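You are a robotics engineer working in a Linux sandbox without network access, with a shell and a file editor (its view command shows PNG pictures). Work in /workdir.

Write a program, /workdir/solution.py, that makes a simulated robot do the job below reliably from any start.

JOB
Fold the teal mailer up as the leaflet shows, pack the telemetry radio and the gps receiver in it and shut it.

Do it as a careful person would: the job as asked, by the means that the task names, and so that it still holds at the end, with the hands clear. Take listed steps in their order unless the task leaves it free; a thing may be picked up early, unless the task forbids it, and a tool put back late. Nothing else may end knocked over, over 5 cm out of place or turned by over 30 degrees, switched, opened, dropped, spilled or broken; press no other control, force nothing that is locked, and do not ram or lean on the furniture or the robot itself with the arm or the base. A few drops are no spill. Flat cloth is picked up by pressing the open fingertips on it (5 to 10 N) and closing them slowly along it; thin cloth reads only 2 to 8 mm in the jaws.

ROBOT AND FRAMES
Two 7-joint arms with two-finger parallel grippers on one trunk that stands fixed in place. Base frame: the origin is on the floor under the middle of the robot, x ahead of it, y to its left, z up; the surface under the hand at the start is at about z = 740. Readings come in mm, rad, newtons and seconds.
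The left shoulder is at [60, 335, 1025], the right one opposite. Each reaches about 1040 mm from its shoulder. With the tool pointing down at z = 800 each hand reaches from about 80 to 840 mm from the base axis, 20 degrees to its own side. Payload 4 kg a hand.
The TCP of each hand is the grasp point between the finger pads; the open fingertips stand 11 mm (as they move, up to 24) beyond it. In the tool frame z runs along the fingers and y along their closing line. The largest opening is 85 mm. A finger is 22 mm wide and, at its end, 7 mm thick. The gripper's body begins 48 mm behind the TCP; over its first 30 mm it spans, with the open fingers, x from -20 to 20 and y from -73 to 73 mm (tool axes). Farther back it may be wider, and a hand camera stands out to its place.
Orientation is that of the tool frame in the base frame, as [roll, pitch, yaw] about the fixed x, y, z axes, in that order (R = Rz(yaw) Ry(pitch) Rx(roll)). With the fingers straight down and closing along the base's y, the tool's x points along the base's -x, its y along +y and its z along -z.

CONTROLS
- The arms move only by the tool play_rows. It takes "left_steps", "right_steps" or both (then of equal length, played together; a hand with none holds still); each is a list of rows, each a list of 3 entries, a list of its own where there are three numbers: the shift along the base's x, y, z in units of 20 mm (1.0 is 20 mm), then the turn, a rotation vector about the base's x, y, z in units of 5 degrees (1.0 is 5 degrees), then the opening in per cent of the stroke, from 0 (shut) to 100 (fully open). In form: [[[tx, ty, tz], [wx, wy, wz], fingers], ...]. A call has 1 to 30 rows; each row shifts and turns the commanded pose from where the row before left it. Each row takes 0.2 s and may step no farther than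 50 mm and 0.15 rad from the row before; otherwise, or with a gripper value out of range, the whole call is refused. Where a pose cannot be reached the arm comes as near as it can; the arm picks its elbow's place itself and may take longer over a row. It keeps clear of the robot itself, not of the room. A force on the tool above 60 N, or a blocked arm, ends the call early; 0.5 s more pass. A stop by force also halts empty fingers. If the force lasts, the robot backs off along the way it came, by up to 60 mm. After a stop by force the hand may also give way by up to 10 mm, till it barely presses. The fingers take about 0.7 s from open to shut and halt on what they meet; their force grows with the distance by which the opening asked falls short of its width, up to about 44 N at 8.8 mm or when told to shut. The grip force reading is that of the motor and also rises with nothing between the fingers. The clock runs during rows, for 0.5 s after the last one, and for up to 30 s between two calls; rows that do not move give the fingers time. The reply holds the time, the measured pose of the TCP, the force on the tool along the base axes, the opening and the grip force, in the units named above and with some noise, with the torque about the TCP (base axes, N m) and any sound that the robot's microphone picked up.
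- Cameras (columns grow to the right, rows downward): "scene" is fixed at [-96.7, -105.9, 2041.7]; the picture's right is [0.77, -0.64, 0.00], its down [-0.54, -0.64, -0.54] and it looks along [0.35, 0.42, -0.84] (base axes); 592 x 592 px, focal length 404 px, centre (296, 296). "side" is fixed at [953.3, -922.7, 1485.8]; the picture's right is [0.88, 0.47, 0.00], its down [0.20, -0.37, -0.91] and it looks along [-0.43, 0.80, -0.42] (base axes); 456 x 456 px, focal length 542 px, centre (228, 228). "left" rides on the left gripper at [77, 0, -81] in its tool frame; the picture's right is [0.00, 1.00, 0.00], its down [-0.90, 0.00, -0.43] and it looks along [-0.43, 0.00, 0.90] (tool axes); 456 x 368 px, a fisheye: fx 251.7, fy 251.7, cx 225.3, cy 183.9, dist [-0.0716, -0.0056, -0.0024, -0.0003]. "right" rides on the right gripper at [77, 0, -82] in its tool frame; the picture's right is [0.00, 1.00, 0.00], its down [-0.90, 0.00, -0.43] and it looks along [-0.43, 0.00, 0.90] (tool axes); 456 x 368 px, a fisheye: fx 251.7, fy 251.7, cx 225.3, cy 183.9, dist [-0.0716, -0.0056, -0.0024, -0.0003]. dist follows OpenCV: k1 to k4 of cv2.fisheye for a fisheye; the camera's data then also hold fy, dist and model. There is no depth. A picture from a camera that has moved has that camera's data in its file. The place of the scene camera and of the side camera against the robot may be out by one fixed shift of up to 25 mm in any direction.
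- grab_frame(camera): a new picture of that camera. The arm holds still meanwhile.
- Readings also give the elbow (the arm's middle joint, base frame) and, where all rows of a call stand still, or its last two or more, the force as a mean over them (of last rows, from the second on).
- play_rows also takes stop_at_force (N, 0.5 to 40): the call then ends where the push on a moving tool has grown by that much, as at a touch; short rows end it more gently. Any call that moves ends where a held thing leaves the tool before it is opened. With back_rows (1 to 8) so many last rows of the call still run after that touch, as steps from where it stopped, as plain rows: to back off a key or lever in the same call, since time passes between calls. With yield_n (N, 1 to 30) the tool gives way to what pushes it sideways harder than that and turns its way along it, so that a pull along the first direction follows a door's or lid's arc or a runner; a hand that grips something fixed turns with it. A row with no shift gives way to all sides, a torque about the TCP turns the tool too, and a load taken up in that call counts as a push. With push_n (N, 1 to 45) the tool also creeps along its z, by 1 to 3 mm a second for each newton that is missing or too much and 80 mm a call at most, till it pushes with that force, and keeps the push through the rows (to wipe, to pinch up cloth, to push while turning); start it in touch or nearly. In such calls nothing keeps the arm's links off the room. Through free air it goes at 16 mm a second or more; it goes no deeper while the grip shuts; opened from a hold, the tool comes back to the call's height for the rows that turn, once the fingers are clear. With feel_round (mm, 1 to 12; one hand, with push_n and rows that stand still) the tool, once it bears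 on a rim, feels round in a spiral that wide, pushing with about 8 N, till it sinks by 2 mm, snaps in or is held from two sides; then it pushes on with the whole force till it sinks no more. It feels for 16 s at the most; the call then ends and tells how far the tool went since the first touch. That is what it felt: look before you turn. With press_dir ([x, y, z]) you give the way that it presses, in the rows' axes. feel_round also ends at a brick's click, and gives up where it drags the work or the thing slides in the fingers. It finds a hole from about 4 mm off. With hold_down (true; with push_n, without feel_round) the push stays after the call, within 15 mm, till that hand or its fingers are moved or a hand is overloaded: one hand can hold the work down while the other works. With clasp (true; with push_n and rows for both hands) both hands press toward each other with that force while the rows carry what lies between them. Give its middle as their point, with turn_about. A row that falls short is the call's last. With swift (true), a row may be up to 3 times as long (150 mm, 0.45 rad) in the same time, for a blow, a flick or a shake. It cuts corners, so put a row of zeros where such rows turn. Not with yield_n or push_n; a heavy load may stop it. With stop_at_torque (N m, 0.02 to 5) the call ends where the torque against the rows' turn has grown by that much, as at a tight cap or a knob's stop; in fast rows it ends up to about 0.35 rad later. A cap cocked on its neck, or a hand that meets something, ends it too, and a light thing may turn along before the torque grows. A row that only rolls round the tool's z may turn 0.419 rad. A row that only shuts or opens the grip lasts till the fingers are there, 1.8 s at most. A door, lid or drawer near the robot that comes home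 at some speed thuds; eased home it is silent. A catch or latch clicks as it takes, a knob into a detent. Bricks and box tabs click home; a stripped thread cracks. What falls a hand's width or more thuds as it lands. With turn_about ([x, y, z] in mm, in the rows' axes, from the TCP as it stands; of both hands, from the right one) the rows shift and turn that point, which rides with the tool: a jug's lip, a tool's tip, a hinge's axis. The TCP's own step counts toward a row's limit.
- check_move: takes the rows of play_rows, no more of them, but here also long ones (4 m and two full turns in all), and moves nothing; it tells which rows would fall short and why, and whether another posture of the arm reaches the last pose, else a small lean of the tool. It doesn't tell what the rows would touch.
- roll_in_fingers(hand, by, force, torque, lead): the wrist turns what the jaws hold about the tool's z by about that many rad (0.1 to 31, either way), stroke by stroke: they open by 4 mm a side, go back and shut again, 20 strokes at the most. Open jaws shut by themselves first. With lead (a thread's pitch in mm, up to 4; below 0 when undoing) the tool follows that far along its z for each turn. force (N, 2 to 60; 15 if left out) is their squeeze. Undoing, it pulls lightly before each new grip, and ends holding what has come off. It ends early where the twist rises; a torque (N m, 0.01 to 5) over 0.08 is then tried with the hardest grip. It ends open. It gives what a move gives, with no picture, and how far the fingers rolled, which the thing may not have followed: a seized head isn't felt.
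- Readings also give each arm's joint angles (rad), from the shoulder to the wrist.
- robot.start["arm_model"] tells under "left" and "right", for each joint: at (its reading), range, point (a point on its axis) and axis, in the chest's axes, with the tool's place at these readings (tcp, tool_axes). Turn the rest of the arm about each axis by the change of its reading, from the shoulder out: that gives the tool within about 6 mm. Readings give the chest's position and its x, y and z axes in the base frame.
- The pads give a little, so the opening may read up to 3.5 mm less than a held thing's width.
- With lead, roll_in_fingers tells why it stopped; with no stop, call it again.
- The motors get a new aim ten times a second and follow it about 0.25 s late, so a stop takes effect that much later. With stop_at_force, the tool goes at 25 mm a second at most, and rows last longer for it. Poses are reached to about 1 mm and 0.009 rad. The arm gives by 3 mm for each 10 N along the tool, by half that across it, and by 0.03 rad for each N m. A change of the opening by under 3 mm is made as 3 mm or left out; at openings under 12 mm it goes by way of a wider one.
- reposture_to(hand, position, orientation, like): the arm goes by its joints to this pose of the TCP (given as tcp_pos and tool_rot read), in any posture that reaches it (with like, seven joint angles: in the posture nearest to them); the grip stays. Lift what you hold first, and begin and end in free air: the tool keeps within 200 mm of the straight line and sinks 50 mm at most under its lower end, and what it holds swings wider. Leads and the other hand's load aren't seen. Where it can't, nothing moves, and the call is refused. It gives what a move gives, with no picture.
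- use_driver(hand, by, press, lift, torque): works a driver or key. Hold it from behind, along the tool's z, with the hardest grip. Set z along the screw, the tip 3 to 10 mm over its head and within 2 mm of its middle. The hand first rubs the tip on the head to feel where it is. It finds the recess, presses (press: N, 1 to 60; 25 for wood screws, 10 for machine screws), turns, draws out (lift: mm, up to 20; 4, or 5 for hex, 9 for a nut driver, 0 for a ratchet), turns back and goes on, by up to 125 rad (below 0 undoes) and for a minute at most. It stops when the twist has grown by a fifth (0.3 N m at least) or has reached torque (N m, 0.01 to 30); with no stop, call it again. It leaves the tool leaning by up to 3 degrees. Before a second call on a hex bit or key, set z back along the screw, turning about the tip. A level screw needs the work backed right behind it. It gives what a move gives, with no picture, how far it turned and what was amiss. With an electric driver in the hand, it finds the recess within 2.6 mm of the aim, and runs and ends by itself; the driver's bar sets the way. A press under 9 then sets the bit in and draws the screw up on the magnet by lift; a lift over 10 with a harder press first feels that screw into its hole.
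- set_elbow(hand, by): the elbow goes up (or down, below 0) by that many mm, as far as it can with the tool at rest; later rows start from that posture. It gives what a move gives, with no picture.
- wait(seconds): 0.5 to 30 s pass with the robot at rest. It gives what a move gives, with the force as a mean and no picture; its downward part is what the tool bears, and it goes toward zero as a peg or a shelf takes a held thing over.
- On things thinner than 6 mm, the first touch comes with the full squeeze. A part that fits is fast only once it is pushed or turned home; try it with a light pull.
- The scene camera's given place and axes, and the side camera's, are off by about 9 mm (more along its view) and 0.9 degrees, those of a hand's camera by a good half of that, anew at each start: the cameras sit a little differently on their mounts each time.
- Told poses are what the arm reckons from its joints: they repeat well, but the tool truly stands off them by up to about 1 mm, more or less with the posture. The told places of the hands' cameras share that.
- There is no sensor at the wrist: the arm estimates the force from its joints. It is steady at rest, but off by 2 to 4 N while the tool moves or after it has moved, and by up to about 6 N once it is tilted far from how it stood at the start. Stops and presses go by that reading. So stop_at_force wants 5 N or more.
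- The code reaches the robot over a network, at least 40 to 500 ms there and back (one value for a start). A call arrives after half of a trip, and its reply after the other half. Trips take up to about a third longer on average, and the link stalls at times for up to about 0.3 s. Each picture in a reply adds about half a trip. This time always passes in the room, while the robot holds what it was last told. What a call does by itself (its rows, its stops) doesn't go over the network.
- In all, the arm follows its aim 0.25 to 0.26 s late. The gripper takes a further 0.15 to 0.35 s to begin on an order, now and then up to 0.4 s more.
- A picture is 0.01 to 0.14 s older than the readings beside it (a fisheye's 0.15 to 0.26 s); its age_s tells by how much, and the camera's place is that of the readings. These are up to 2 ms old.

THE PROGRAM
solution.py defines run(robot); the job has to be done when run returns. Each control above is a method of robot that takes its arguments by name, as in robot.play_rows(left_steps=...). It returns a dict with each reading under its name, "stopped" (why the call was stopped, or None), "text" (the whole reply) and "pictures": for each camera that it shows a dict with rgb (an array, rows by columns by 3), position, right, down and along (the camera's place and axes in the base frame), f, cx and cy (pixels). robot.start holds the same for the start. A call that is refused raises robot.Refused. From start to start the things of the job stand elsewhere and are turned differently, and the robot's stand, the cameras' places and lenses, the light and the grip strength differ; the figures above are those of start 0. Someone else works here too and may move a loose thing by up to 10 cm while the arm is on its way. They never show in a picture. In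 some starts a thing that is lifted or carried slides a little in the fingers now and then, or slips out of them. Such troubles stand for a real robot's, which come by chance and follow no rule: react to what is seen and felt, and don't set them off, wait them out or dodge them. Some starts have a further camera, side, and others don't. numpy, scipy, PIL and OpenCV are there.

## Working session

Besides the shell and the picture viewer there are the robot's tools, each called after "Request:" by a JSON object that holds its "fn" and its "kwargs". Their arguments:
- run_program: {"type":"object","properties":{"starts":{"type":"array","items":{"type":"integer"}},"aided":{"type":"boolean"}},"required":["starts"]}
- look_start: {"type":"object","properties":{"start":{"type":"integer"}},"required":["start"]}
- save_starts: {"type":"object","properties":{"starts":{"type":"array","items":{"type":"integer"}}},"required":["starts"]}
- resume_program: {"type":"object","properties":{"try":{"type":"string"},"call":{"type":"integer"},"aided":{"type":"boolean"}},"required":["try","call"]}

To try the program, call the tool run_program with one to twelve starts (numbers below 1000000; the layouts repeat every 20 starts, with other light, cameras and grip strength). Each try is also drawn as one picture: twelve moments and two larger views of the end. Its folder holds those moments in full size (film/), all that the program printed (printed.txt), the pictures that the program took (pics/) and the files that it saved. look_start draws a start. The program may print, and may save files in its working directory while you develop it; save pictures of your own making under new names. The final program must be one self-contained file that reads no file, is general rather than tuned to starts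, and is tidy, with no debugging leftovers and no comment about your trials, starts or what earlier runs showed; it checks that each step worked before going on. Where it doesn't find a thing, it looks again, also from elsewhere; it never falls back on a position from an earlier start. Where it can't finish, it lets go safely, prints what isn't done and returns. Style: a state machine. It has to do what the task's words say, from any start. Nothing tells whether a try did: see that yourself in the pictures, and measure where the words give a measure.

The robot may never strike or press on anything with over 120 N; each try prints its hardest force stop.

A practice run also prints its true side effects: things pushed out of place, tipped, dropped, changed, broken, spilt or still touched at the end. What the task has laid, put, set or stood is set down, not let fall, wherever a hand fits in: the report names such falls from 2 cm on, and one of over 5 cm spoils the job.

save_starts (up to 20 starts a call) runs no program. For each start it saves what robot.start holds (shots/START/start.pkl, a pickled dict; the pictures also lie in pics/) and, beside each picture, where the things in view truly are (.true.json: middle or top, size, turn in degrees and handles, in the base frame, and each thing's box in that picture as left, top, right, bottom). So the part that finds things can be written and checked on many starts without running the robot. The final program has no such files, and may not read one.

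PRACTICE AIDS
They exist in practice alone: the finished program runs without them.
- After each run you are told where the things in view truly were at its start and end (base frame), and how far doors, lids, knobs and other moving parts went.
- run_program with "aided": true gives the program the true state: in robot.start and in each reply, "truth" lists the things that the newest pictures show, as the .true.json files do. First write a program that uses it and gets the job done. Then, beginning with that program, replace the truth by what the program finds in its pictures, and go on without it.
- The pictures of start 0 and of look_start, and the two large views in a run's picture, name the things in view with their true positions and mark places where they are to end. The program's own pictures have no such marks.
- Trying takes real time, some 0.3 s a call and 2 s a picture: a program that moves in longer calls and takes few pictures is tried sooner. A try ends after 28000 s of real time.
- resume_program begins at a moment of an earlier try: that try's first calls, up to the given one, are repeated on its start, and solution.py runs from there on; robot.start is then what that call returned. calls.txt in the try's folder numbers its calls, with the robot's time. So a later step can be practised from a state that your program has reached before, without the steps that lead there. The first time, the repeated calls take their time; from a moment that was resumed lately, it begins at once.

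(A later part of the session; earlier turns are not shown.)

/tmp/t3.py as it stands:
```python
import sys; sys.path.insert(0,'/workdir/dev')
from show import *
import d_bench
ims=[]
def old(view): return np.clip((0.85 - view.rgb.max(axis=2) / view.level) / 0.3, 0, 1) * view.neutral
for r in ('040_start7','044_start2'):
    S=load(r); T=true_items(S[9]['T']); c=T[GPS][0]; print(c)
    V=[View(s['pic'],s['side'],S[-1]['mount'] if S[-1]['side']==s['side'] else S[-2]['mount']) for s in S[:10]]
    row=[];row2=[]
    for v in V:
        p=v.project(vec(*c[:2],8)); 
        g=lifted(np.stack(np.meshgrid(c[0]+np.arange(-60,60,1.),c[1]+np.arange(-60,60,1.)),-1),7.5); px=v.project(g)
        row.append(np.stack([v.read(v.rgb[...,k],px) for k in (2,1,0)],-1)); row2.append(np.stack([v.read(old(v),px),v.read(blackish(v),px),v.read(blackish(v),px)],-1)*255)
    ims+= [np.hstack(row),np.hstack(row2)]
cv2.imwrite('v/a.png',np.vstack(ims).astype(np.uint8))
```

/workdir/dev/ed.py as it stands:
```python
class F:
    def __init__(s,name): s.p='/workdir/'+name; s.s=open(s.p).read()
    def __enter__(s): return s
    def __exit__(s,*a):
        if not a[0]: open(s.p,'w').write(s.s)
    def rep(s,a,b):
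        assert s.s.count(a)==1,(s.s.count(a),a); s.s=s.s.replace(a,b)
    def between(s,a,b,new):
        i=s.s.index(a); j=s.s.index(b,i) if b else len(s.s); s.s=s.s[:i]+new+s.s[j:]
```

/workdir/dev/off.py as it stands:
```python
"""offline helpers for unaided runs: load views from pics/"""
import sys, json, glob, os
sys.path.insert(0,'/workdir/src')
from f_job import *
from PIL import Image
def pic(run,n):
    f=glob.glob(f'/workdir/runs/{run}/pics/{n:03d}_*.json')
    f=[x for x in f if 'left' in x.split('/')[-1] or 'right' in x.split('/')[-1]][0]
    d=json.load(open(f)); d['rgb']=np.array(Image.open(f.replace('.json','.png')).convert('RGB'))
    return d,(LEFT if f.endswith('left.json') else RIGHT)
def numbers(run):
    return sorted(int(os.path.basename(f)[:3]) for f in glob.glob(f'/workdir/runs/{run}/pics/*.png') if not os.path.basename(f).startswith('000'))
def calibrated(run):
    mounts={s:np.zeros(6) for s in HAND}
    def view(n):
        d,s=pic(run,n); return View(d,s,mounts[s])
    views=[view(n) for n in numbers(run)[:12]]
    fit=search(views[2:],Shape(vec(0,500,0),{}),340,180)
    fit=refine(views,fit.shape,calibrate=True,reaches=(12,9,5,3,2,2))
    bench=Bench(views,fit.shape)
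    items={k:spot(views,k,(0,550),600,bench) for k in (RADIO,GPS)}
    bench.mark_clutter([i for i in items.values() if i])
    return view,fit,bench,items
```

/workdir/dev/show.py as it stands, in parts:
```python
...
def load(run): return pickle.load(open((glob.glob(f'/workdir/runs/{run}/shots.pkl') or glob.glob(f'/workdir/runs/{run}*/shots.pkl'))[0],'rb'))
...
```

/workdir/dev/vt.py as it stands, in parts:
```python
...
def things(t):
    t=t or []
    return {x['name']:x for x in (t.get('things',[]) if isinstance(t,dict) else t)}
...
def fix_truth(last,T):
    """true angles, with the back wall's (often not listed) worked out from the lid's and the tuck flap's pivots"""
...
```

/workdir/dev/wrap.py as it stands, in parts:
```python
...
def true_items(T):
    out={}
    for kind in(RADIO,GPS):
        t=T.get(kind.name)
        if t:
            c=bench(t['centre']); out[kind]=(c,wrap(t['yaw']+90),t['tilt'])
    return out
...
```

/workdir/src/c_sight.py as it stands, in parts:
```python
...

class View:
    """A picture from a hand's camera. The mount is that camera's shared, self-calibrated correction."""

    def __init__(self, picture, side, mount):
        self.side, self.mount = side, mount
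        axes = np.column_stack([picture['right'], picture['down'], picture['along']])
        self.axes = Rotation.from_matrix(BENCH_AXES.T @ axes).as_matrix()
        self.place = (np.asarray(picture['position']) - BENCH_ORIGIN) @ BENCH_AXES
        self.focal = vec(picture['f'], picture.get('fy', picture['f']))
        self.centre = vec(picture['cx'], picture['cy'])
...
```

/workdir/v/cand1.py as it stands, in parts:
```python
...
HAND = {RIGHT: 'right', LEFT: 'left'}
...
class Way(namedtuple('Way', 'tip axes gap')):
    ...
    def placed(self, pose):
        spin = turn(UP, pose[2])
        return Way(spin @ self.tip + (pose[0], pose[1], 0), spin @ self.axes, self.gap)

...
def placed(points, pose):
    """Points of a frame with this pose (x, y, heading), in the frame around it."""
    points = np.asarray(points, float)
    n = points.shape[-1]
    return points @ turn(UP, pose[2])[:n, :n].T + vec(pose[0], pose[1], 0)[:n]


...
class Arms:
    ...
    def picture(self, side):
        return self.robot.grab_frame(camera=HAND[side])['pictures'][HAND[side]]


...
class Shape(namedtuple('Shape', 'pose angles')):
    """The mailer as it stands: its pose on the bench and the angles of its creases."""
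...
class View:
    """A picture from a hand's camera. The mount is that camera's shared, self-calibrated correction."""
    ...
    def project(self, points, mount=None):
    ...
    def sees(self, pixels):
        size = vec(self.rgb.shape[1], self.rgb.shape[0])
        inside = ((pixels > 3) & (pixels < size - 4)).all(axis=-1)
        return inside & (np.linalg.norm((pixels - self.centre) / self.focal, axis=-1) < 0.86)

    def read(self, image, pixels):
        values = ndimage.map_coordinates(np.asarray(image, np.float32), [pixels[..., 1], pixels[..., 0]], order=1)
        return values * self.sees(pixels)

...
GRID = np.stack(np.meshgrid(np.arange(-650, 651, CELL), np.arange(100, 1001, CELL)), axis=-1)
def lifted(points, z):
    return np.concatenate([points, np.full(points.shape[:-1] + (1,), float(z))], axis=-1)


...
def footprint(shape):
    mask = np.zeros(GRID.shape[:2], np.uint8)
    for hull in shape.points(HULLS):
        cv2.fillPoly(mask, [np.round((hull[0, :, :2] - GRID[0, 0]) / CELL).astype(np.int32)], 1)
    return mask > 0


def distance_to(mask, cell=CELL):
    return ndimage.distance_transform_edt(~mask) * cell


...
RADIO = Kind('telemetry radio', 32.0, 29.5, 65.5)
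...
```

View /workdir/v/a.png

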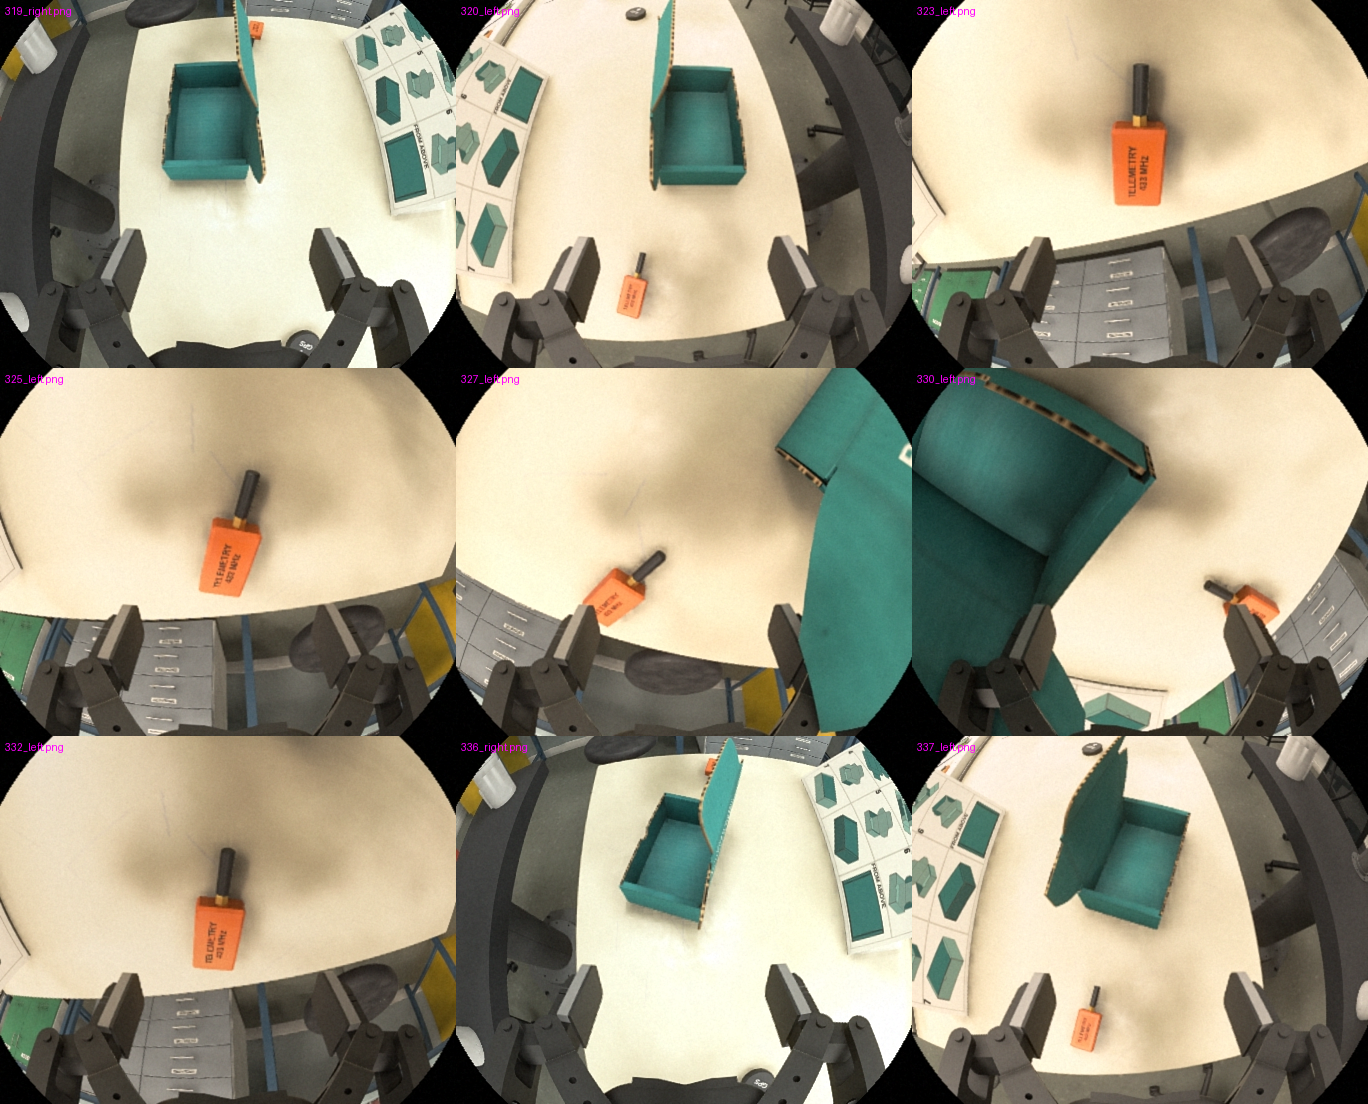

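```bash
cd /workdir && cat > /tmp/c.py <<'EOF'
import sys; sys.path.insert(0,'/workdir/dev')
from off import *
out=[]
for run,n in (('059_start214',323),('059_start214',325),('059_start214',332),('059_start210',348),('059_start210',373),('059_start210',448)):
    d,s=pic(run,n); v=View(d,s,np.zeros(6)); im=d['rgb'].copy()
    edge=v.orange^ndimage.binary_erosion(v.orange); im[edge]=(0,0,255); out.append(im)
    o=v.rgb[v.orange]; sat=(o[:,0]-o[:,2])/(o.max(1)+20)
    print(run,n,v.orange.sum(),np.round(np.percentile(sat,[5,25,50,75,95]),2),'bare',np.median(v.rgb[v.bare],axis=0),v.level)
Image.fromarray(np.vstack([np.hstack(out[:3]),np.hstack(out[3:])])).save('/workdir/v/a.png')
EOF
python3 /tmp/c.py; cat dev/evali.py
```

```text
059_start214 323 7943 [0.3  0.31 0.62 0.71 0.77] bare [254. 241. 204.] 218.47378540039062
059_start214 325 9815 [0.3  0.3  0.47 0.68 0.74] bare [249. 231. 196.] 209.123046875
059_start214 332 9212 [0.3  0.3  0.31 0.62 0.71] bare [233. 215. 182.] 194.37533569335938
059_start210 348 11894 [0.3  0.31 0.6  0.67 0.74] bare [241. 221. 199.] 203.17706298828125
059_start210 373 15051 [0.3  0.3  0.41 0.65 0.74] bare [254. 233. 210.] 216.36843872070312
059_start210 448 15637 [0.3  0.3  0.32 0.64 0.73] bare [255. 252. 225.] 233.25938415527344
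"""re-spot the items in saved hover views and surveys"""
import sys; sys.path.insert(0,'/workdir/dev')
from show import *
for d in sorted(sum([glob.glob(f'/workdir/runs/{a}*') for a in sys.argv[1:]],[])):
    try: S=load(os.path.basename(d)); st=pickle.load(open(d+'/states.pkl','rb')); B=pickle.loads(st[min(st)])['job']['bench']
    except Exception as e: print(d,e); continue
    out=[]
    def err(it,k,T):
        T=true_items(T)
        if it is None: return 'NONE'
        c=placed((18.0*(k==RADIO),0),it.pose); return '%d'%np.linalg.norm(c-T[k][0][:2])
    for s in S:
        if s['state'][0] in('pack','park') and s['way'].tip[2]<100:
            k=s['state'][1]; v=View(s['pic'],s['side'],s['mount']); T=true_items(s['T'])
            out.append(k.name[0]+err(spot([v],k,T[k][0],140,B),k,s['T']))
            if k==RADIO and np.linalg.norm(T[GPS][0][:2]-T[RADIO][0][:2])>200 and spot([v],GPS,T[k][0],140,B): out.append('FALSE')
    groups=[list(g) for key,g in itertools.groupby(S,key=lambda s:s['state']) if key==('survey',)]
    for g in groups:
        g=g[:12]; V=[View(s['pic'],s['side'],S[-1]['mount'] if S[-1]['side']==s['side'] else S[-2]['mount']) for s in g]
        out.append('| %d:'%len(g)+' '.join(k.name[0]+err(spot(V,k,(0,550),600,B),k,g[-1]['T']) for k in(RADIO,GPS)))
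    print(os.path.basename(d),*out)
```

View /workdir/v/a.png

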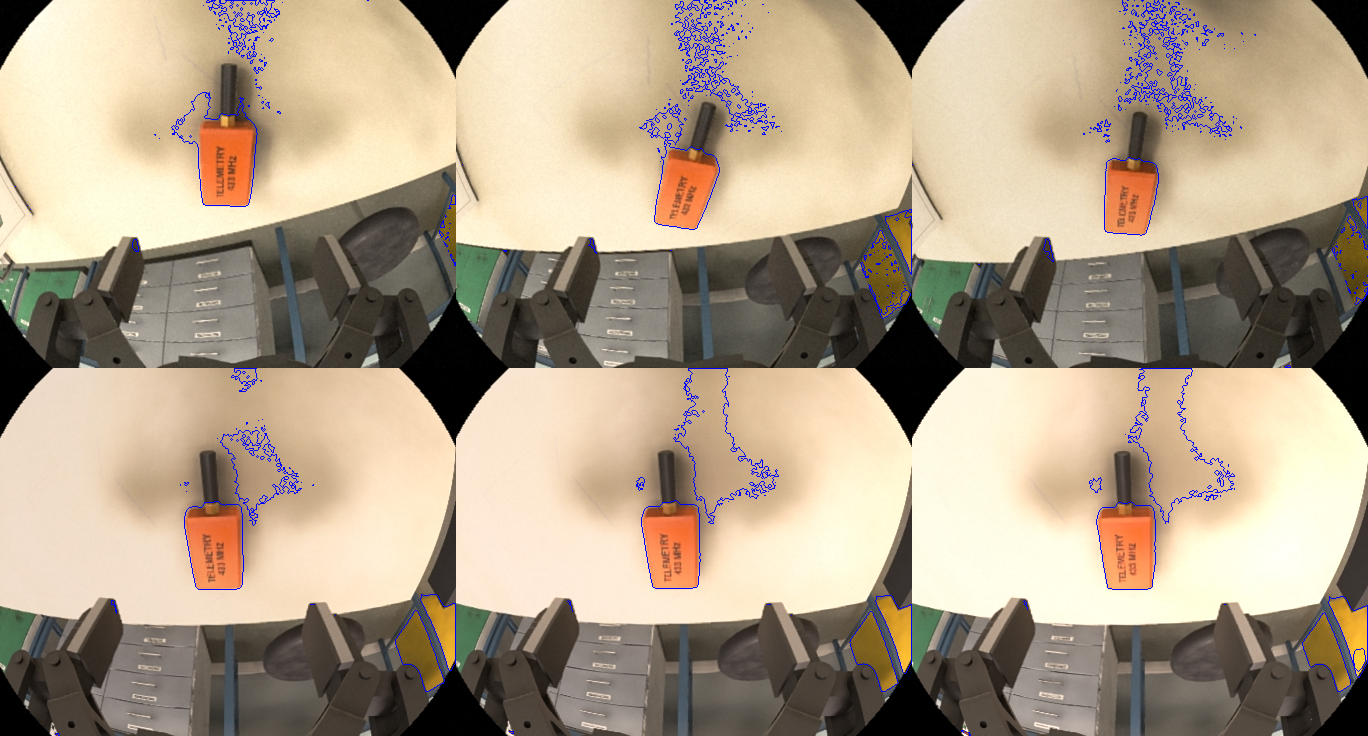

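```bash
cd /workdir && cat > dev/orange.py <<'EOF'
"""warmth of the radio against that of the table, in all saved start pictures and dev shots"""
import sys; sys.path.insert(0,'/workdir/dev')
from show import *
rows=[]
for d in sorted(glob.glob('/workdir/runs/04[0-9]*')+glob.glob('/workdir/runs/05[0-7]*')):
    try: S=load(os.path.basename(d))
    except Exception as e: continue
    for s in S:
        st=s['state'][0]
        if not(st=='survey' or st in('pack','park','stow') and s['state'][1]==RADIO): continue
        T=true_items(s['truth'])
        if RADIO not in T: continue
        c,yaw,_=T[RADIO]
        v=View(s['pic'],s['side'],s['mount'])
        r,g,b=cv2.split(cv2.GaussianBlur(v.rgb,(0,0),.8)); high=np.maximum.reduce([r,g,b]); w=(r-b)/(high+20); hue=(g-b)/np.maximum(r-b,1)
        best=None
        for sg in(1,-1):
            P=placed([(sg*x,y,0) for x in range(-42,6,4) for y in range(-10,11,4)],(c[0],c[1],yaw))+(0,0,c[2]+4)
            px=v.project(P)
            if v.sees(px).all():
                q=v.read(w,px)
                if best is None or np.median(q)>best[1]: best=(np.percentile(q,15),np.median(q),np.median(v.read(hue,px)))
        if best is None or best[1]<.25: continue
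        rows.append((os.path.basename(d),s['side'],st,np.linalg.norm(v.place-c),np.median(w[v.bare]),*best,np.median(hue[v.bare])))
pickle.dump(rows,open('/tmp/orange.pkl','wb'))
A=np.array([r[3:] for r in rows]); print(len(A))
for name,m in(('near',A[:,0]<250),('mid',(A[:,0]>=250)&(A[:,0]<500)),('far',A[:,0]>=500)):
    print(name,m.sum())
    for lab,x in(('table',A[m,1]),('radio p15',A[m,2]),('radio p50',A[m,3]),('p50-table',A[m,3]-A[m,1]),('hue',A[m,4]),('table hue',A[m,5])): print('  ',lab,np.round(np.percentile(x,[0,2,10,50,90,100]),2))
EOF
python3 dev/orange.py; tail -32 runs/059_start214/calls.txt | tr '\n' ';'
```

```text
376
near 53
   table [0.  0.  0.1 0.1 0.2 0.2]
   radio p15 [0.5 0.5 0.6 0.6 0.7 0.7]
   radio p50 [0.6 0.6 0.6 0.7 0.7 0.7]
   p50-table [0.5 0.5 0.5 0.6 0.6 0.6]
   hue [0.3 0.3 0.3 0.3 0.4 0.4]
   table hue [0.6 0.7 0.7 0.8 1.1 4.5]
mid 251
   table [-0.  -0.   0.   0.1  0.1  0.2]
   radio p15 [-0.3  0.   0.3  0.5  0.6  0.7]
   radio p50 [0.3 0.4 0.5 0.6 0.6 0.7]
   p50-table [0.1 0.3 0.4 0.5 0.5 0.6]
   hue [0.3 0.3 0.3 0.3 0.4 0.6]
   table hue [0.1 0.4 0.7 0.9 1.6 4.8]
far 72
   table [-0.  -0.  -0.   0.1  0.1  0.2]
   radio p15 [-0.3 -0.1  0.2  0.5  0.6  0.7]
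   radio p50 [0.3 0.4 0.5 0.6 0.6 0.7]
   p50-table [0.3 0.3 0.4 0.5 0.6 0.6]
   hue [0.3 0.3 0.3 0.4 0.4 0.4]
   table hue [0.7 0.7 0.7 1.  1.4 3.5]
426 874.6 s play_rows;427 877.5 s reposture_to;428 879.8 s reposture_to;429 881.5 s play_rows;430 881.7 s grab_frame;431 881.9 s grab_frame;432 885.9 s play_rows;433 888.2 s play_rows;434 890.0 s play_rows;435 892.9 s reposture_to;436 895.3 s reposture_to;437 897.1 s play_rows;438 897.3 s grab_frame;439 897.5 s grab_frame;440 901.5 s play_rows;441 903.8 s play_rows;442 905.6 s play_rows;443 908.4 s reposture_to;444 910.7 s reposture_to;445 912.4 s play_rows;446 912.6 s grab_frame;447 912.8 s grab_frame;448 917.3 s play_rows;449 918.9 s play_rows;450 921.2 s play_rows;451 923.0 s play_rows;452 925.9 s reposture_to;453 928.2 s reposture_to;454 930.6 s play_rows;455 930.8 s grab_frame;456 931.0 s grab_frame;457 935.5 s play_rows;
```

```bash
cd /workdir && cat dev/t3.py | head -30; python3 dev/evali.py 04 051 > /tmp/before.txt 2>&1; python3 - <<'EOF'
import sys; sys.path.insert(0,'dev')
from ed import F
with F('src/c_sight.py') as f:
    f.between("        warmth = red - blue\n","        self.evidence =","""        pale = (high - low < 0.26 * high) & (low > 90)
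        self.level = float(np.percentile(low[pale], 85)) if pale.sum() > 2000 else 200.0
        self.bare = pale & (low > 0.58 * self.level)
        warmth = (red - blue) / (high + 20)
        cast = np.clip(np.median(warmth[self.bare]), 0.04, 0.2) if self.bare.any() else 0.1
        self.orange = (warmth > 0.26 + cast) & (np.abs(green - blue - 0.42 * (red - blue)) < 0.26 * (red - blue))
        self.neutral = np.clip((0.22 - (green - red) / (green + 8)) / 0.1, 0, 1) * ~self.orange
""")
EOF
sed -n 14,30p src/c_sight.py; python3 dev/evali.py 04 051 > /tmp/after.txt 2>&1; paste -d'\n' /tmp/before.txt /tmp/after.txt | grep -v Errno | uniq -u | cut -c1-120
```

```text
import sys; sys.path.insert(0,'/workdir/dev')
from evalv import *
for r in sys.argv[1:]:
  for f in sorted(glob.glob(f'/workdir/runs/{r}*/shots.pkl')):
    run=os.path.basename(os.path.dirname(f)); st=pickle.load(open(f.replace('shots','states'),'rb')); bench=pickle.loads(st[max(st)])['job']['bench']; out=[]
    for a,b in looks(run):
        if a['state'][0] not in('pack','stow','check') and a['state']!=('roll_wall',1): continue
        p,A,fresh=fix_truth({**a['truth'],**b['truth']},b['T']); T=true_items(b['T'])
        for kind in(RADIO,GPS):
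            c=placed(T[kind][0][:2],inverse(p)); isin=abs(c[0])<85 and abs(c[1])<55; got=None
            for s in(a,b):
                seen=spot([View(s['pic'],s['side'],s['mount'])],kind,p,130,Shape(p,{}),CARD+3)
                if seen and s['side']*placed(seen.pose[:2],inverse(p))[0]<8: got=seen; break
            if got is None and isin: out.append(f'#{a["n"]} MISS {kind.name[:3]}')
            elif got is not None:
                e=np.linalg.norm(placed((18.0*(kind==RADIO),0),got.pose)-T[kind][0][:2])
                if e>6 or not isin: out.append(f'#{a["n"]} {kind.name[:3]} {"" if isin else "FALSE"} e{e:.0f} at{ii(placed(got.pose[:2],inverse(p)))}')
    print(run,*out)
        self.lens = np.append(picture['dist'][::-1], 1.0)
        self.rgb = picture['rgb'].astype(np.float32)
        red, green, blue = cv2.split(cv2.GaussianBlur(self.rgb, (0, 0), 0.8))
        high, low = np.maximum.reduce([red, green, blue]), np.minimum.reduce([red, green, blue])
        self.teal = (np.minimum(green, blue) - red > 0.24 * (high + 20)) & (blue < 1.35 * green)
        pale = (high - low < 0.26 * high) & (low > 90)
        self.level = float(np.percentile(low[pale], 85)) if pale.sum() > 2000 else 200.0
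        self.bare = pale & (low > 0.58 * self.level)
        warmth = (red - blue) / (high + 20)
        cast = np.clip(np.median(warmth[self.bare]), 0.04, 0.2) if self.bare.any() else 0.1
        self.orange = (warmth > 0.26 + cast) & (np.abs(green - blue - 0.42 * (red - blue)) < 0.26 * (red - blue))
        self.neutral = np.clip((0.22 - (green - red) / (green + 8)) / 0.1, 0, 1) * ~self.orange
        self.evidence = self.teal.astype(np.float32) - self.bare

    def project(self, points, mount=None):
        mount = self.mount if mount is None else mount
        twist = Rotation.from_rotvec(mount[3:], degrees=True).as_matrix()
040_start3 t2 t3 t2 t1 g0 | 10:t1 g0
040_start3 t2 t2 t2 t1 g0 | 10:t1 g0
040_start7 t1 t1 t1 g2 g0 | 10:t0 g0 | 4:t1 g0
040_start7 t1 t1 t1 g2 g0 | 10:t0 g0 | 4:t2 g0
040_start8 g1 t1 t2 g1 | 10:t0 g1
040_start8 g1 t0 t2 g1 | 10:t0 g1
044_start10 g0 t2 g0 | 10:t1 g1
044_start10 g0 t2 g0 | 10:t0 g1
044_start13 t1 g0 t1 g2 | 10:t0 g1
044_start13 t0 g0 t1 g2 | 10:t0 g1
044_start6 t1 t2 t1 g1 | 10:t1 g0
044_start6 t1 t2 t1 g1 | 10:t0 g0
051_start102 t2 t3 g1 g1 | 12:t0 g14
051_start102 t2 t3 g1 g1 | 12:t1 g14
051_start115 t2 t2 t3 g0 | 12:t2 g1
051_start115 t2 t2 t3 g0 | 12:t1 g1
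051_start117 t2 g3 t1 FALSE g1 | 12:t1 g0 | 6:tNONE gNONE
051_start117 t2 g3 t2 FALSE g1 | 12:t1 g0 | 6:tNONE gNONE
051_start119 t1 t0 t1 t1 g1 | 12:t0 g0
051_start119 t1 t0 t2 t1 g1 | 12:t0 g0
```

Request:
{"fn": "save_starts", "kwargs": {"starts": [1000,1001,1002,1003,1004,1005,1006,1007,1008,1009,1010,1011,1012,1013,1014,1015,1016,1017,1018,1019]}}

```text
shots/1000: start.pkl, pics/000_scene.true.json, pics/000_right.true.json, pics/000_left.true.json, pics/000_side.true.json
shots/1001: start.pkl, pics/000_scene.true.json, pics/000_right.true.json, pics/000_left.true.json, pics/000_side.true.json
shots/1002: start.pkl, pics/000_scene.true.json, pics/000_right.true.json, pics/000_left.true.json, pics/000_side.true.json
shots/1003: start.pkl, pics/000_scene.true.json, pics/000_right.true.json, pics/000_left.true.json, pics/000_side.true.json
shots/1004: start.pkl, pics/000_scene.true.json, pics/000_right.true.json, pics/000_left.true.json, pics/000_side.true.json
shots/1005: start.pkl, pics/000_scene.true.json, pics/000_right.true.json, pics/000_left.true.json, pics/000_side.true.json
shots/1006: start.pkl, pics/000_scene.true.json, pics/000_right.true.json, pics/000_left.true.json, pics/000_side.true.json
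shots/1007: start.pkl, pics/000_scene.true.json, pics/000_right.true.json, pics/000_left.true.json, pics/000_side.true.json
shots/1008: start.pkl, pics/000_scene.true.json, pics/000_right.true.json, pics/000_left.true.json, pics/000_side.true.json
shots/1009: start.pkl, pics/000_scene.true.json, pics/000_right.true.json, pics/000_left.true.json, pics/000_side.true.json
shots/1010: start.pkl, pics/000_scene.true.json, pics/000_right.true.json, pics/000_left.true.json, pics/000_side.true.json
shots/1011: start.pkl, pics/000_scene.true.json, pics/000_right.true.json, pics/000_left.true.json, pics/000_side.true.json
shots/1012: start.pkl, pics/000_scene.true.json, pics/000_right.true.json, pics/000_left.true.json, pics/000_side.true.json
shots/1013: start.pkl, pics/000_scene.true.json, pics/000_right.true.json, pics/000_left.true.json, pics/000_side.true.json
shots/1014: start.pkl, pics/000_scene.true.json, pics/000_right.true.json, pics/000_left.true.json, pics/000_side.true.json
shots/1015: start.pkl, pics/000_scene.true.json, pics/000_right.true.json, pics/000_left.true.json, pics/000_side.true.json
shots/1016: start.pkl, pics/000_scene.true.json, pics/000_right.true.json, pics/000_left.true.json, pics/000_side.true.json
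shots/1017: start.pkl, pics/000_scene.true.json, pics/000_right.true.json, pics/000_left.true.json, pics/000_side.true.json
shots/1018: start.pkl, pics/000_scene.true.json, pics/000_right.true.json, pics/000_left.true.json, pics/000_side.true.json
shots/1019: start.pkl, pics/000_scene.true.json, pics/000_right.true.json, pics/000_left.true.json, pics/000_side.true.json
```

Request:
{"fn": "save_starts", "kwargs": {"starts": [1020,1021,1022,1023,1024,1025,1026,1027,1028,1029,1030,1031,1032,1033,1034,1035,1036,1037,1038,1039]}}

```text
shots/1020: start.pkl, pics/000_scene.true.json, pics/000_right.true.json, pics/000_left.true.json, pics/000_side.true.json
shots/1021: start.pkl, pics/000_scene.true.json, pics/000_right.true.json, pics/000_left.true.json, pics/000_side.true.json
shots/1022: start.pkl, pics/000_scene.true.json, pics/000_right.true.json, pics/000_left.true.json, pics/000_side.true.json
shots/1023: start.pkl, pics/000_scene.true.json, pics/000_right.true.json, pics/000_left.true.json, pics/000_side.true.json
shots/1024: start.pkl, pics/000_scene.true.json, pics/000_right.true.json, pics/000_left.true.json, pics/000_side.true.json
shots/1025: start.pkl, pics/000_scene.true.json, pics/000_right.true.json, pics/000_left.true.json, pics/000_side.true.json
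shots/1026: start.pkl, pics/000_scene.true.json, pics/000_right.true.json, pics/000_left.true.json, pics/000_side.true.json
shots/1027: start.pkl, pics/000_scene.true.json, pics/000_right.true.json, pics/000_left.true.json, pics/000_side.true.json
shots/1028: start.pkl, pics/000_scene.true.json, pics/000_right.true.json, pics/000_left.true.json, pics/000_side.true.json
shots/1029: start.pkl, pics/000_scene.true.json, pics/000_right.true.json, pics/000_left.true.json, pics/000_side.true.json
shots/1030: start.pkl, pics/000_scene.true.json, pics/000_right.true.json, pics/000_left.true.json, pics/000_side.true.json
shots/1031: start.pkl, pics/000_scene.true.json, pics/000_right.true.json, pics/000_left.true.json, pics/000_side.true.json
shots/1032: start.pkl, pics/000_scene.true.json, pics/000_right.true.json, pics/000_left.true.json, pics/000_side.true.json
shots/1033: start.pkl, pics/000_scene.true.json, pics/000_right.true.json, pics/000_left.true.json, pics/000_side.true.json
shots/1034: start.pkl, pics/000_scene.true.json, pics/000_right.true.json, pics/000_left.true.json, pics/000_side.true.json
shots/1035: start.pkl, pics/000_scene.true.json, pics/000_right.true.json, pics/000_left.true.json, pics/000_side.true.json
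shots/1036: start.pkl, pics/000_scene.true.json, pics/000_right.true.json, pics/000_left.true.json, pics/000_side.true.json
shots/1037: start.pkl, pics/000_scene.true.json, pics/000_right.true.json, pics/000_left.true.json, pics/000_side.true.json
shots/1038: start.pkl, pics/000_scene.true.json, pics/000_right.true.json, pics/000_left.true.json, pics/000_side.true.json
shots/1039: start.pkl, pics/000_scene.true.json, pics/000_right.true.json, pics/000_left.true.json, pics/000_side.true.json
```

Request:
{"fn": "save_starts", "kwargs": {"starts": [1040,1041,1042,1043,1044,1045,1046,1047,1048,1049,1050,1051,1052,1053,1054,1055,1056,1057,1058,1059]}}

```text
shots/1040: start.pkl, pics/000_scene.true.json, pics/000_right.true.json, pics/000_left.true.json, pics/000_side.true.json
shots/1041: start.pkl, pics/000_scene.true.json, pics/000_right.true.json, pics/000_left.true.json, pics/000_side.true.json
shots/1042: start.pkl, pics/000_scene.true.json, pics/000_right.true.json, pics/000_left.true.json, pics/000_side.true.json
shots/1043: start.pkl, pics/000_scene.true.json, pics/000_right.true.json, pics/000_left.true.json, pics/000_side.true.json
shots/1044: start.pkl, pics/000_scene.true.json, pics/000_right.true.json, pics/000_left.true.json, pics/000_side.true.json
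shots/1045: start.pkl, pics/000_scene.true.json, pics/000_right.true.json, pics/000_left.true.json, pics/000_side.true.json
shots/1046: start.pkl, pics/000_scene.true.json, pics/000_right.true.json, pics/000_left.true.json, pics/000_side.true.json
shots/1047: start.pkl, pics/000_scene.true.json, pics/000_right.true.json, pics/000_left.true.json, pics/000_side.true.json
shots/1048: start.pkl, pics/000_scene.true.json, pics/000_right.true.json, pics/000_left.true.json, pics/000_side.true.json
shots/1049: start.pkl, pics/000_scene.true.json, pics/000_right.true.json, pics/000_left.true.json, pics/000_side.true.json
shots/1050: start.pkl, pics/000_scene.true.json, pics/000_right.true.json, pics/000_left.true.json, pics/000_side.true.json
shots/1051: start.pkl, pics/000_scene.true.json, pics/000_right.true.json, pics/000_left.true.json, pics/000_side.true.json
shots/1052: start.pkl, pics/000_scene.true.json, pics/000_right.true.json, pics/000_left.true.json, pics/000_side.true.json
shots/1053: start.pkl, pics/000_scene.true.json, pics/000_right.true.json, pics/000_left.true.json, pics/000_side.true.json
shots/1054: start.pkl, pics/000_scene.true.json, pics/000_right.true.json, pics/000_left.true.json, pics/000_side.true.json
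shots/1055: start.pkl, pics/000_scene.true.json, pics/000_right.true.json, pics/000_left.true.json, pics/000_side.true.json
shots/1056: start.pkl, pics/000_scene.true.json, pics/000_right.true.json, pics/000_left.true.json, pics/000_side.true.json
shots/1057: start.pkl, pics/000_scene.true.json, pics/000_right.true.json, pics/000_left.true.json, pics/000_side.true.json
shots/1058: start.pkl, pics/000_scene.true.json, pics/000_right.true.json, pics/000_left.true.json, pics/000_side.true.json
shots/1059: start.pkl, pics/000_scene.true.json, pics/000_right.true.json, pics/000_left.true.json, pics/000_side.true.json
```

```bash
cd /workdir && cat > dev/colours.py <<'EOF'
"""colour margins of the table and of the blank in the start pictures of the hand cameras"""
import sys; sys.path.insert(0,'/workdir/dev')
from show import *
import json
rows=[]
for d in sorted(glob.glob('/workdir/shots/*'),key=lambda d:int(os.path.basename(d))):
    st=pickle.load(open(d+'/start.pkl','rb'))
    tr=[]
    for c in('scene','side','left','right'):
        f=f'{d}/pics/000_{c}.true.json'
        if os.path.exists(f):
            j=json.load(open(f)); tr+=j if isinstance(j,list) else j.get('things',[])
    T=things(tr); p=fix_truth(T,T)[0]
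    if p is None: continue
    shape=Shape(p,{})
    dist=distance_to(footprint(shape))
    ring=GRID[(dist>12)&(dist<45)&(GRID[...,1]>420)&(GRID[...,1]<720)&(np.abs(GRID[...,0])<300)]
    inside=GRID[distance_to(~footprint(shape))>15]
    for side in HAND:
        v=View(st['pictures'][HAND[side]],side,np.zeros(6))
        sm=cv2.GaussianBlur(v.rgb,(0,0),.8)
        def cols(P):
            px=v.project(lifted(P,0)); px=px[v.sees(px)&(px[:,1]<225)]
            return np.stack([v.read(sm[...,c],px) for c in range(3)],-1),px
        a,pa=cols(ring); b,pb=cols(inside)
        ok=a.min(1)>70 if len(a) else []
        if len(a)<40 or ok.sum()<30 or len(b)<40: continue
        a,pa=a[ok],pa[ok]
        sat=(a.max(1)-a.min(1))/a.max(1); teal=(np.minimum(b[:,1],b[:,2])-b[:,0])/(b.max(1)+20)
        rows.append((int(os.path.basename(d)),side,np.median(sat),np.percentile(sat,90),v.read(v.bare,pa).mean(),np.median(teal),np.percentile(teal,10),np.median(b[:,2]/b[:,1]),v.read(v.teal,pb).mean(),v.level,np.median(a.min(1))))
A=np.array(rows); print(len(A))
for k,n in enumerate(['table sat','table sat90','bare share','teal','teal10','b/g','teal share','level','table low'],2):
    o=np.argsort(A[:,k]); print(n.ljust(12),' '.join('%.2f'%x for x in np.percentile(A[:,k],[0,2,10,50,90,98,100])),'  lo',A[o[:2],:2].astype(int).tolist(),'hi',A[o[-2:],:2].astype(int).tolist())
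EOF
python3 dev/colours.py
```

```text
156
table sat    0.00 0.00 0.04 0.10 0.18 0.20 0.21   lo [[1047, -1], [17, -1]] hi [[7, 1], [1024, 1]]
table sat90  0.00 0.03 0.07 0.15 0.22 0.28 0.35   lo [[1047, -1], [1046, -1]] hi [[1027, -1], [1036, 1]]
bare share   0.72 0.86 0.96 1.00 1.00 1.00 1.00   lo [[1027, -1], [1020, -1]] hi [[1058, -1], [1058, 1]]
teal         0.28 0.31 0.35 0.40 0.44 0.45 0.45   lo [[1027, -1], [1020, -1]] hi [[1002, 1], [1002, -1]]
teal10       0.14 0.26 0.31 0.37 0.41 0.42 0.42   lo [[6, -1], [1042, 1]] hi [[1033, 1], [14, -1]]
b/g          0.89 0.91 0.94 0.98 1.03 1.07 1.08   lo [[1027, -1], [1024, 1]] hi [[1059, 1], [1030, 1]]
teal share   0.70 0.93 0.97 0.98 0.99 1.00 1.00   lo [[1042, 1], [6, -1]] hi [[1012, 1], [1022, 1]]
level        171.73 182.32 193.99 218.71 245.56 254.25 254.61   lo [[1005, 1], [1024, 1]] hi [[17, -1], [1047, -1]]
table low    162.54 169.51 181.41 209.73 241.39 253.60 254.47   lo [[1005, 1], [1024, 1]] hi [[17, -1], [1047, -1]]
```

```bash
cd /workdir && cat > /tmp/d.py <<'EOF'
import sys; sys.path.insert(0,'/workdir/dev')
from show import *
out=[]
for n,side in((1027,-1),(1020,-1),(1036,1),(1024,1),(1047,-1),(1059,1)):
    st=pickle.load(open(f'/workdir/shots/{n}/start.pkl','rb')); p=st['pictures'][HAND[side]]; v=View(p,side,np.zeros(6))
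    m=np.zeros_like(p['rgb']); m[v.bare]=220; m[v.teal]=(0,160,160); m[v.orange]=(255,100,0)
    out.append(np.vstack([p['rgb'],m])[::,::])
im=np.vstack([np.hstack(out[:3]),np.hstack(out[3:])])
cv2.imwrite('/workdir/v/a.png',cv2.resize(im[...,::-1],None,fx=.85,fy=.85,interpolation=cv2.INTER_AREA))
EOF
python3 /tmp/d.py; cat dev/evalv.py
```

```text
"""evalv.py runs...: re-measure all looks. P=1 perturbs the pose; U=1 starts from the unworked angles (as check does)"""
import sys; sys.path.insert(0,'/workdir/dev')
from show import *
def looks(run):
    S=load(run); prev=None
    for z,a,b in zip([None]+S,S,S[1:]):
        if a['side']==1 and b['side']==-1 and b['n']==a['n']+1 and a['state'][0]!='survey':
            a['extra']=[z] if z and z['worked'] and a['n']-z['n']<4 else []
            yield a,b
def one(args):
    run,a,b=args
    p,A,fresh=fix_truth({**a['truth'],**b['truth']},b['T'])
    if p is None: return ''
    V=[View(s['pic'],s['side'],s['mount']) for s in(a,b,*a['extra'])]
    w=dict(a['worked']); sh=a['shape']
    base={k:(A[k] if k in A and abs(A[k]-sh.angle(k))>14 and k not in w and not os.environ.get('RAW') else sh.angle(k)) for k in set(sh.angles)}
    pose=sh.pose if np.abs(sh.pose-p).max()<60 else p
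    if PERT: pose=p+np.random.RandomState(a['n']).uniform(-1,1,3)*(1,1,.4)*PERT
    sh=Shape(pose,base).bent({} if UN else w); doubt=list(w)
    if sh.angle('back')>10: doubt+=[k for k in('back','lid') if k not in doubt]
    doubt+=[k for k in PANELS if 'ear' in k[0] and k not in doubt and sh.angle(k)>30 and sh.angle(('outer',k[1]))<60]
    t=time.time()
    try: m=measure(V,sh,doubt)
    except Trouble: return f'{run} #{a["n"]} {describe(a["state"])} FAIL'
    e=(*(m.pose-p)[:2],wrap(m.pose[2]-p[2])); bad=[k for k in doubt if k in A and abs(m.angle(k)-A[k])>TH]
    if bad or max(map(abs,e))>PE or ALL: return f'{run} #{a["n"]} {describe(a["state"])} err{f1(e)} '+' '.join('%s=%d/%d%s'%(SHORT[k],m.angle(k),A.get(k,-99),'' if k in fresh else '?') for k in (doubt if ALL else bad))+' %.1fs'%(time.time()-t)
    return ''
TH=float(os.environ.get('TH',6)); PE=float(os.environ.get('PE',2.2)); ALL=os.environ.get('ALL'); PERT=float(os.environ.get('P',0)); UN=os.environ.get('U')
if __name__=='__main__':
    from multiprocessing import Pool
    cv2.setNumThreads(1)
    jobs=[(os.path.basename(os.path.dirname(f)),a,b) for r in sys.argv[1:] for f in sorted(glob.glob(f'/workdir/runs/{r}*/shots.pkl')) for a,b in looks(os.path.basename(os.path.dirname(f)))]
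    with Pool(2) as P: out=P.map(one,jobs)
    print('\n'.join(filter(None,out))); print(len(jobs),'looks')
```

View /workdir/v/a.png

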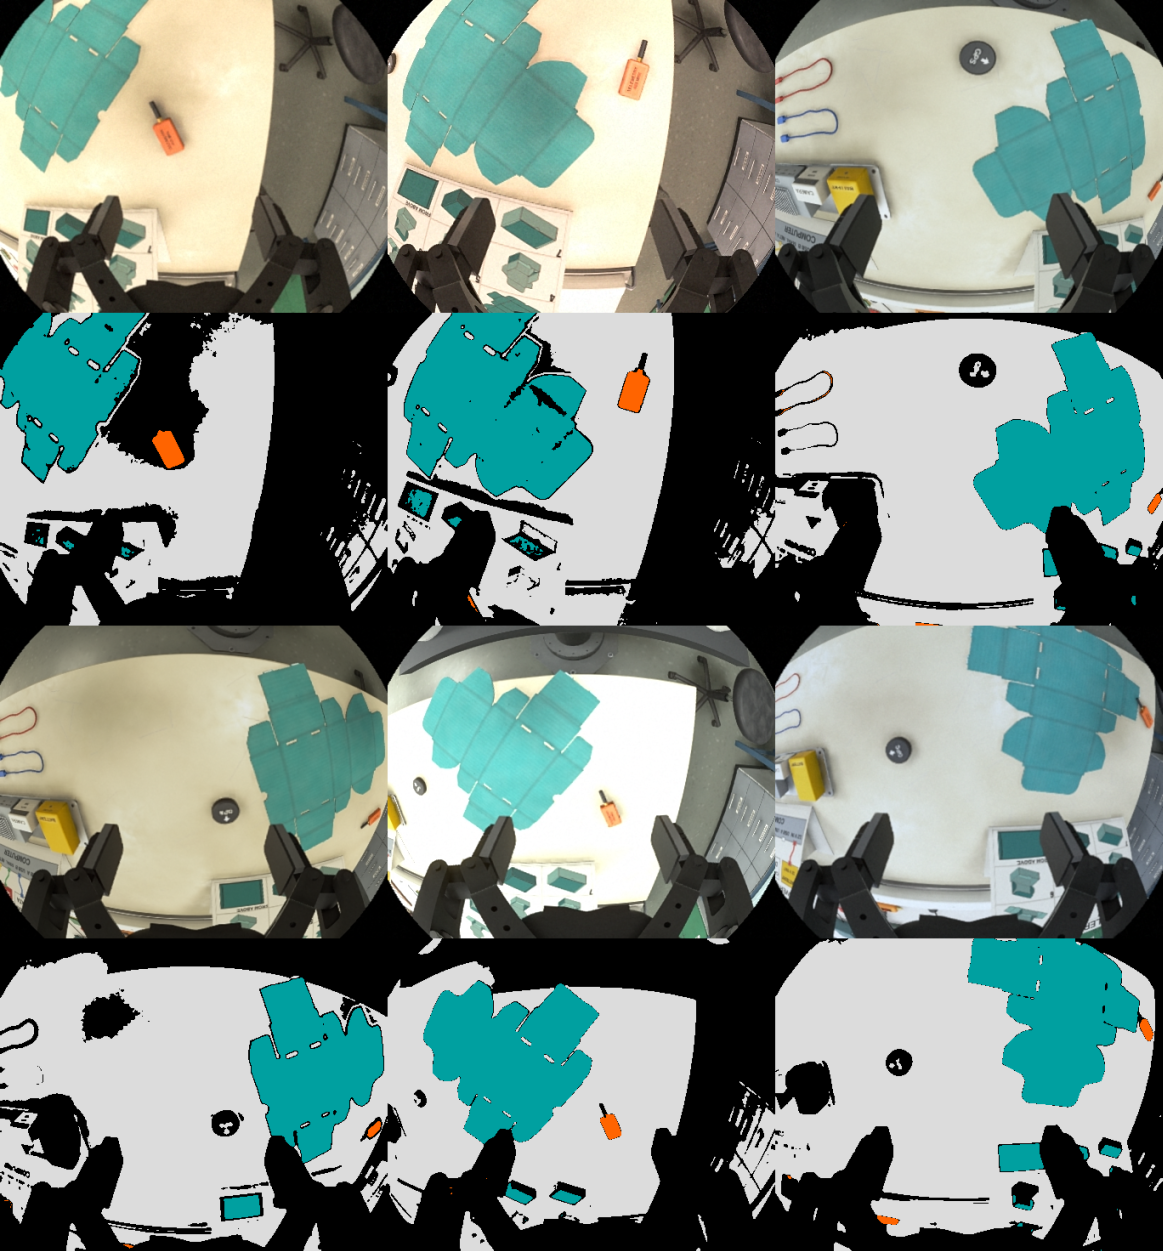

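```bash
cd /workdir && (time python3 dev/evalv.py 044 051 > /tmp/ev_before.txt) 2>&1 | grep real; python3 dev/t3.py 044 051 > /tmp/t3_before.txt; python3 - <<'EOF'
import sys; sys.path.insert(0,'dev')
from ed import F
with F('src/c_sight.py') as f:
    f.rep('''class View:
''','''def balanced(rgb):
    """A picture without its colour cast: the brightest pale pixels that are not burnt out become grey."""
    high, low = rgb.max(axis=2), rgb.min(axis=2)
    pale = (high - low < 0.35 * high) & (low > 90) & (high < 250)
    if pale.sum() < 2000:
        return rgb
    tint = np.median(rgb[pale & (low >= np.percentile(low[pale], 60))], axis=0)
    return rgb * (tint.mean() / tint)


class View:
''')
    f.rep("self.rgb = picture['rgb'].astype(np.float32)","self.rgb = balanced(picture['rgb'].astype(np.float32))")
    f.between("        warmth = (red - blue) / (high + 20)\n","        self.neutral =","""        warmth = red - blue
        self.orange = (warmth > 0.31 * (high + 20)) & (np.abs(green - blue - 0.36 * warmth) < 0.3 * warmth)
""")
EOF
python3 dev/colours.py; python3 /tmp/d.py; python3 dev/evalv.py 044 051 > /tmp/ev_after.txt; wc -l /tmp/ev_*.txt; python3 dev/t3.py 044 051 > /tmp/t3_after.txt; diff /tmp/t3_before.txt /tmp/t3_after.txt; python3 dev/evali.py 04 051 > /tmp/after.txt 2>&1; paste -d'\n' /tmp/before.txt /tmp/after.txt | grep -v Errno | uniq -u | cut -c1-120 | grep -E "NONE|FALSE|[tg][0-9][0-9]|[tg][4-9]"
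```

```text
real	5m6.575s
156
table sat    0.01 0.01 0.01 0.03 0.06 0.10 0.13   lo [[1014, -1], [1, -1]] hi [[1027, -1], [1048, -1]]
table sat90  0.02 0.03 0.04 0.07 0.12 0.17 0.37   lo [[1038, -1], [1005, -1]] hi [[1020, -1], [1036, 1]]
bare share   0.84 0.89 0.96 1.00 1.00 1.00 1.00   lo [[1036, 1], [1022, 1]] hi [[1058, -1], [1058, 1]]
teal         0.24 0.38 0.39 0.40 0.41 0.42 0.43   lo [[1042, 1], [1020, -1]] hi [[1003, -1], [1042, -1]]
teal10       0.11 0.34 0.36 0.37 0.39 0.39 0.39   lo [[1042, 1], [6, -1]] hi [[1042, -1], [1037, -1]]
b/g          0.99 1.02 1.04 1.08 1.10 1.11 1.12   lo [[16, -1], [1048, 1]] hi [[1011, -1], [1037, 1]]
teal share   0.54 0.96 0.98 0.99 0.99 1.00 1.00   lo [[1042, 1], [6, -1]] hi [[18, -1], [1022, 1]]
level        181.58 195.39 207.91 229.45 244.19 247.32 250.30   lo [[1014, -1], [1005, 1]] hi [[12, 1], [1034, 1]]
table low    179.43 182.01 194.12 222.14 243.00 246.58 249.22   lo [[1005, 1], [1020, 1]] hi [[12, 1], [1034, 1]]
Still running in the background as job /tmp/bash_jobs.1000/0961db091744 (pid 12118).
```

View /workdir/v/a.png

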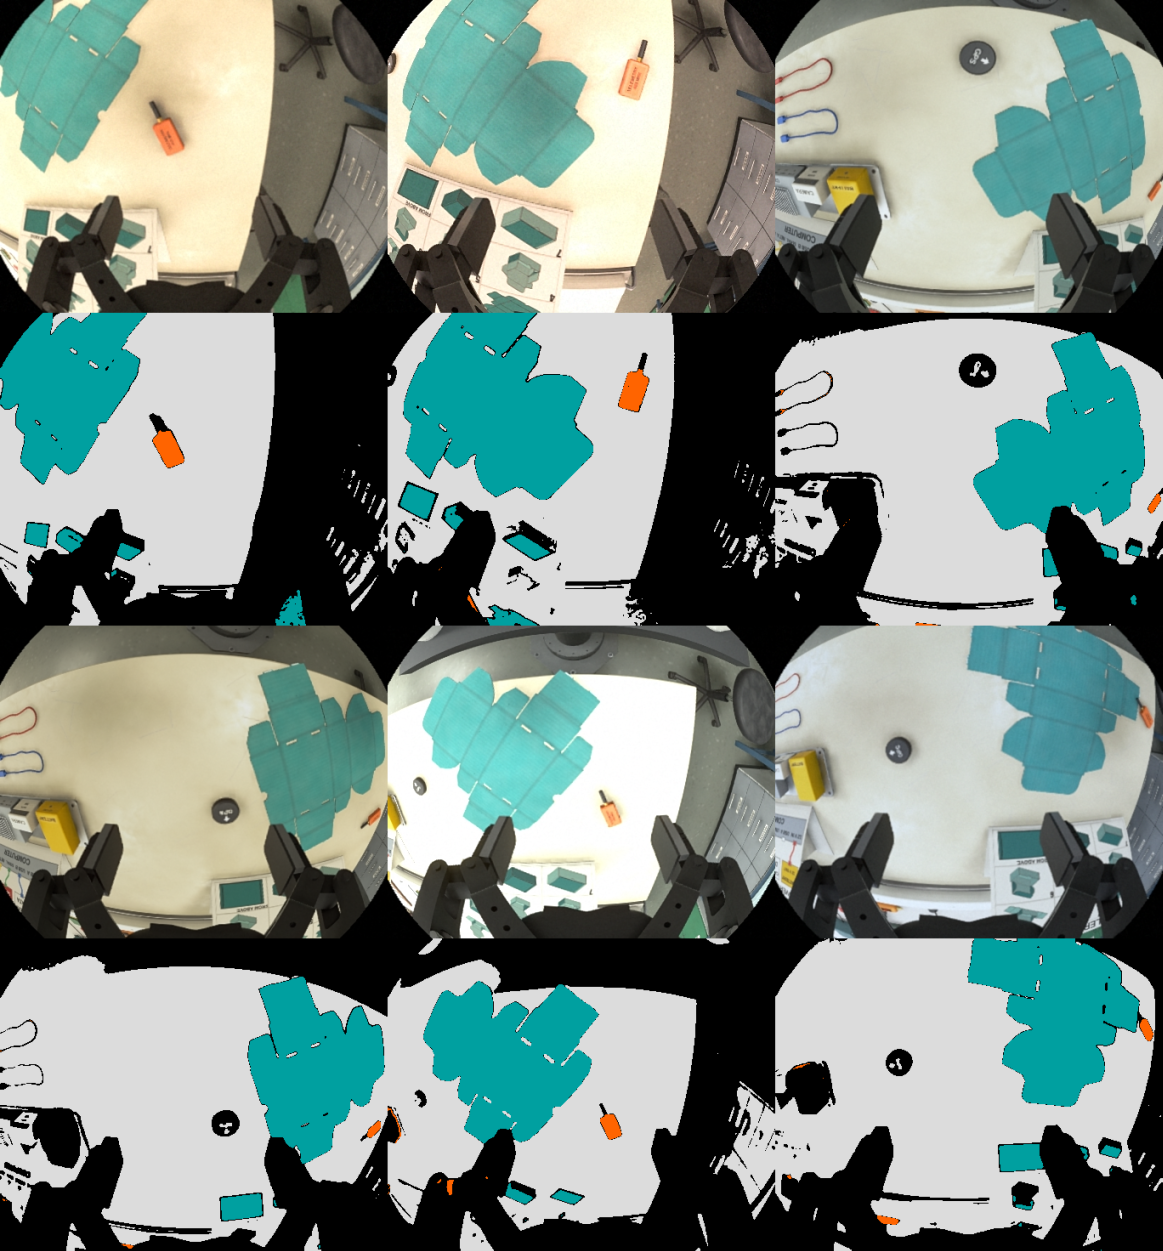

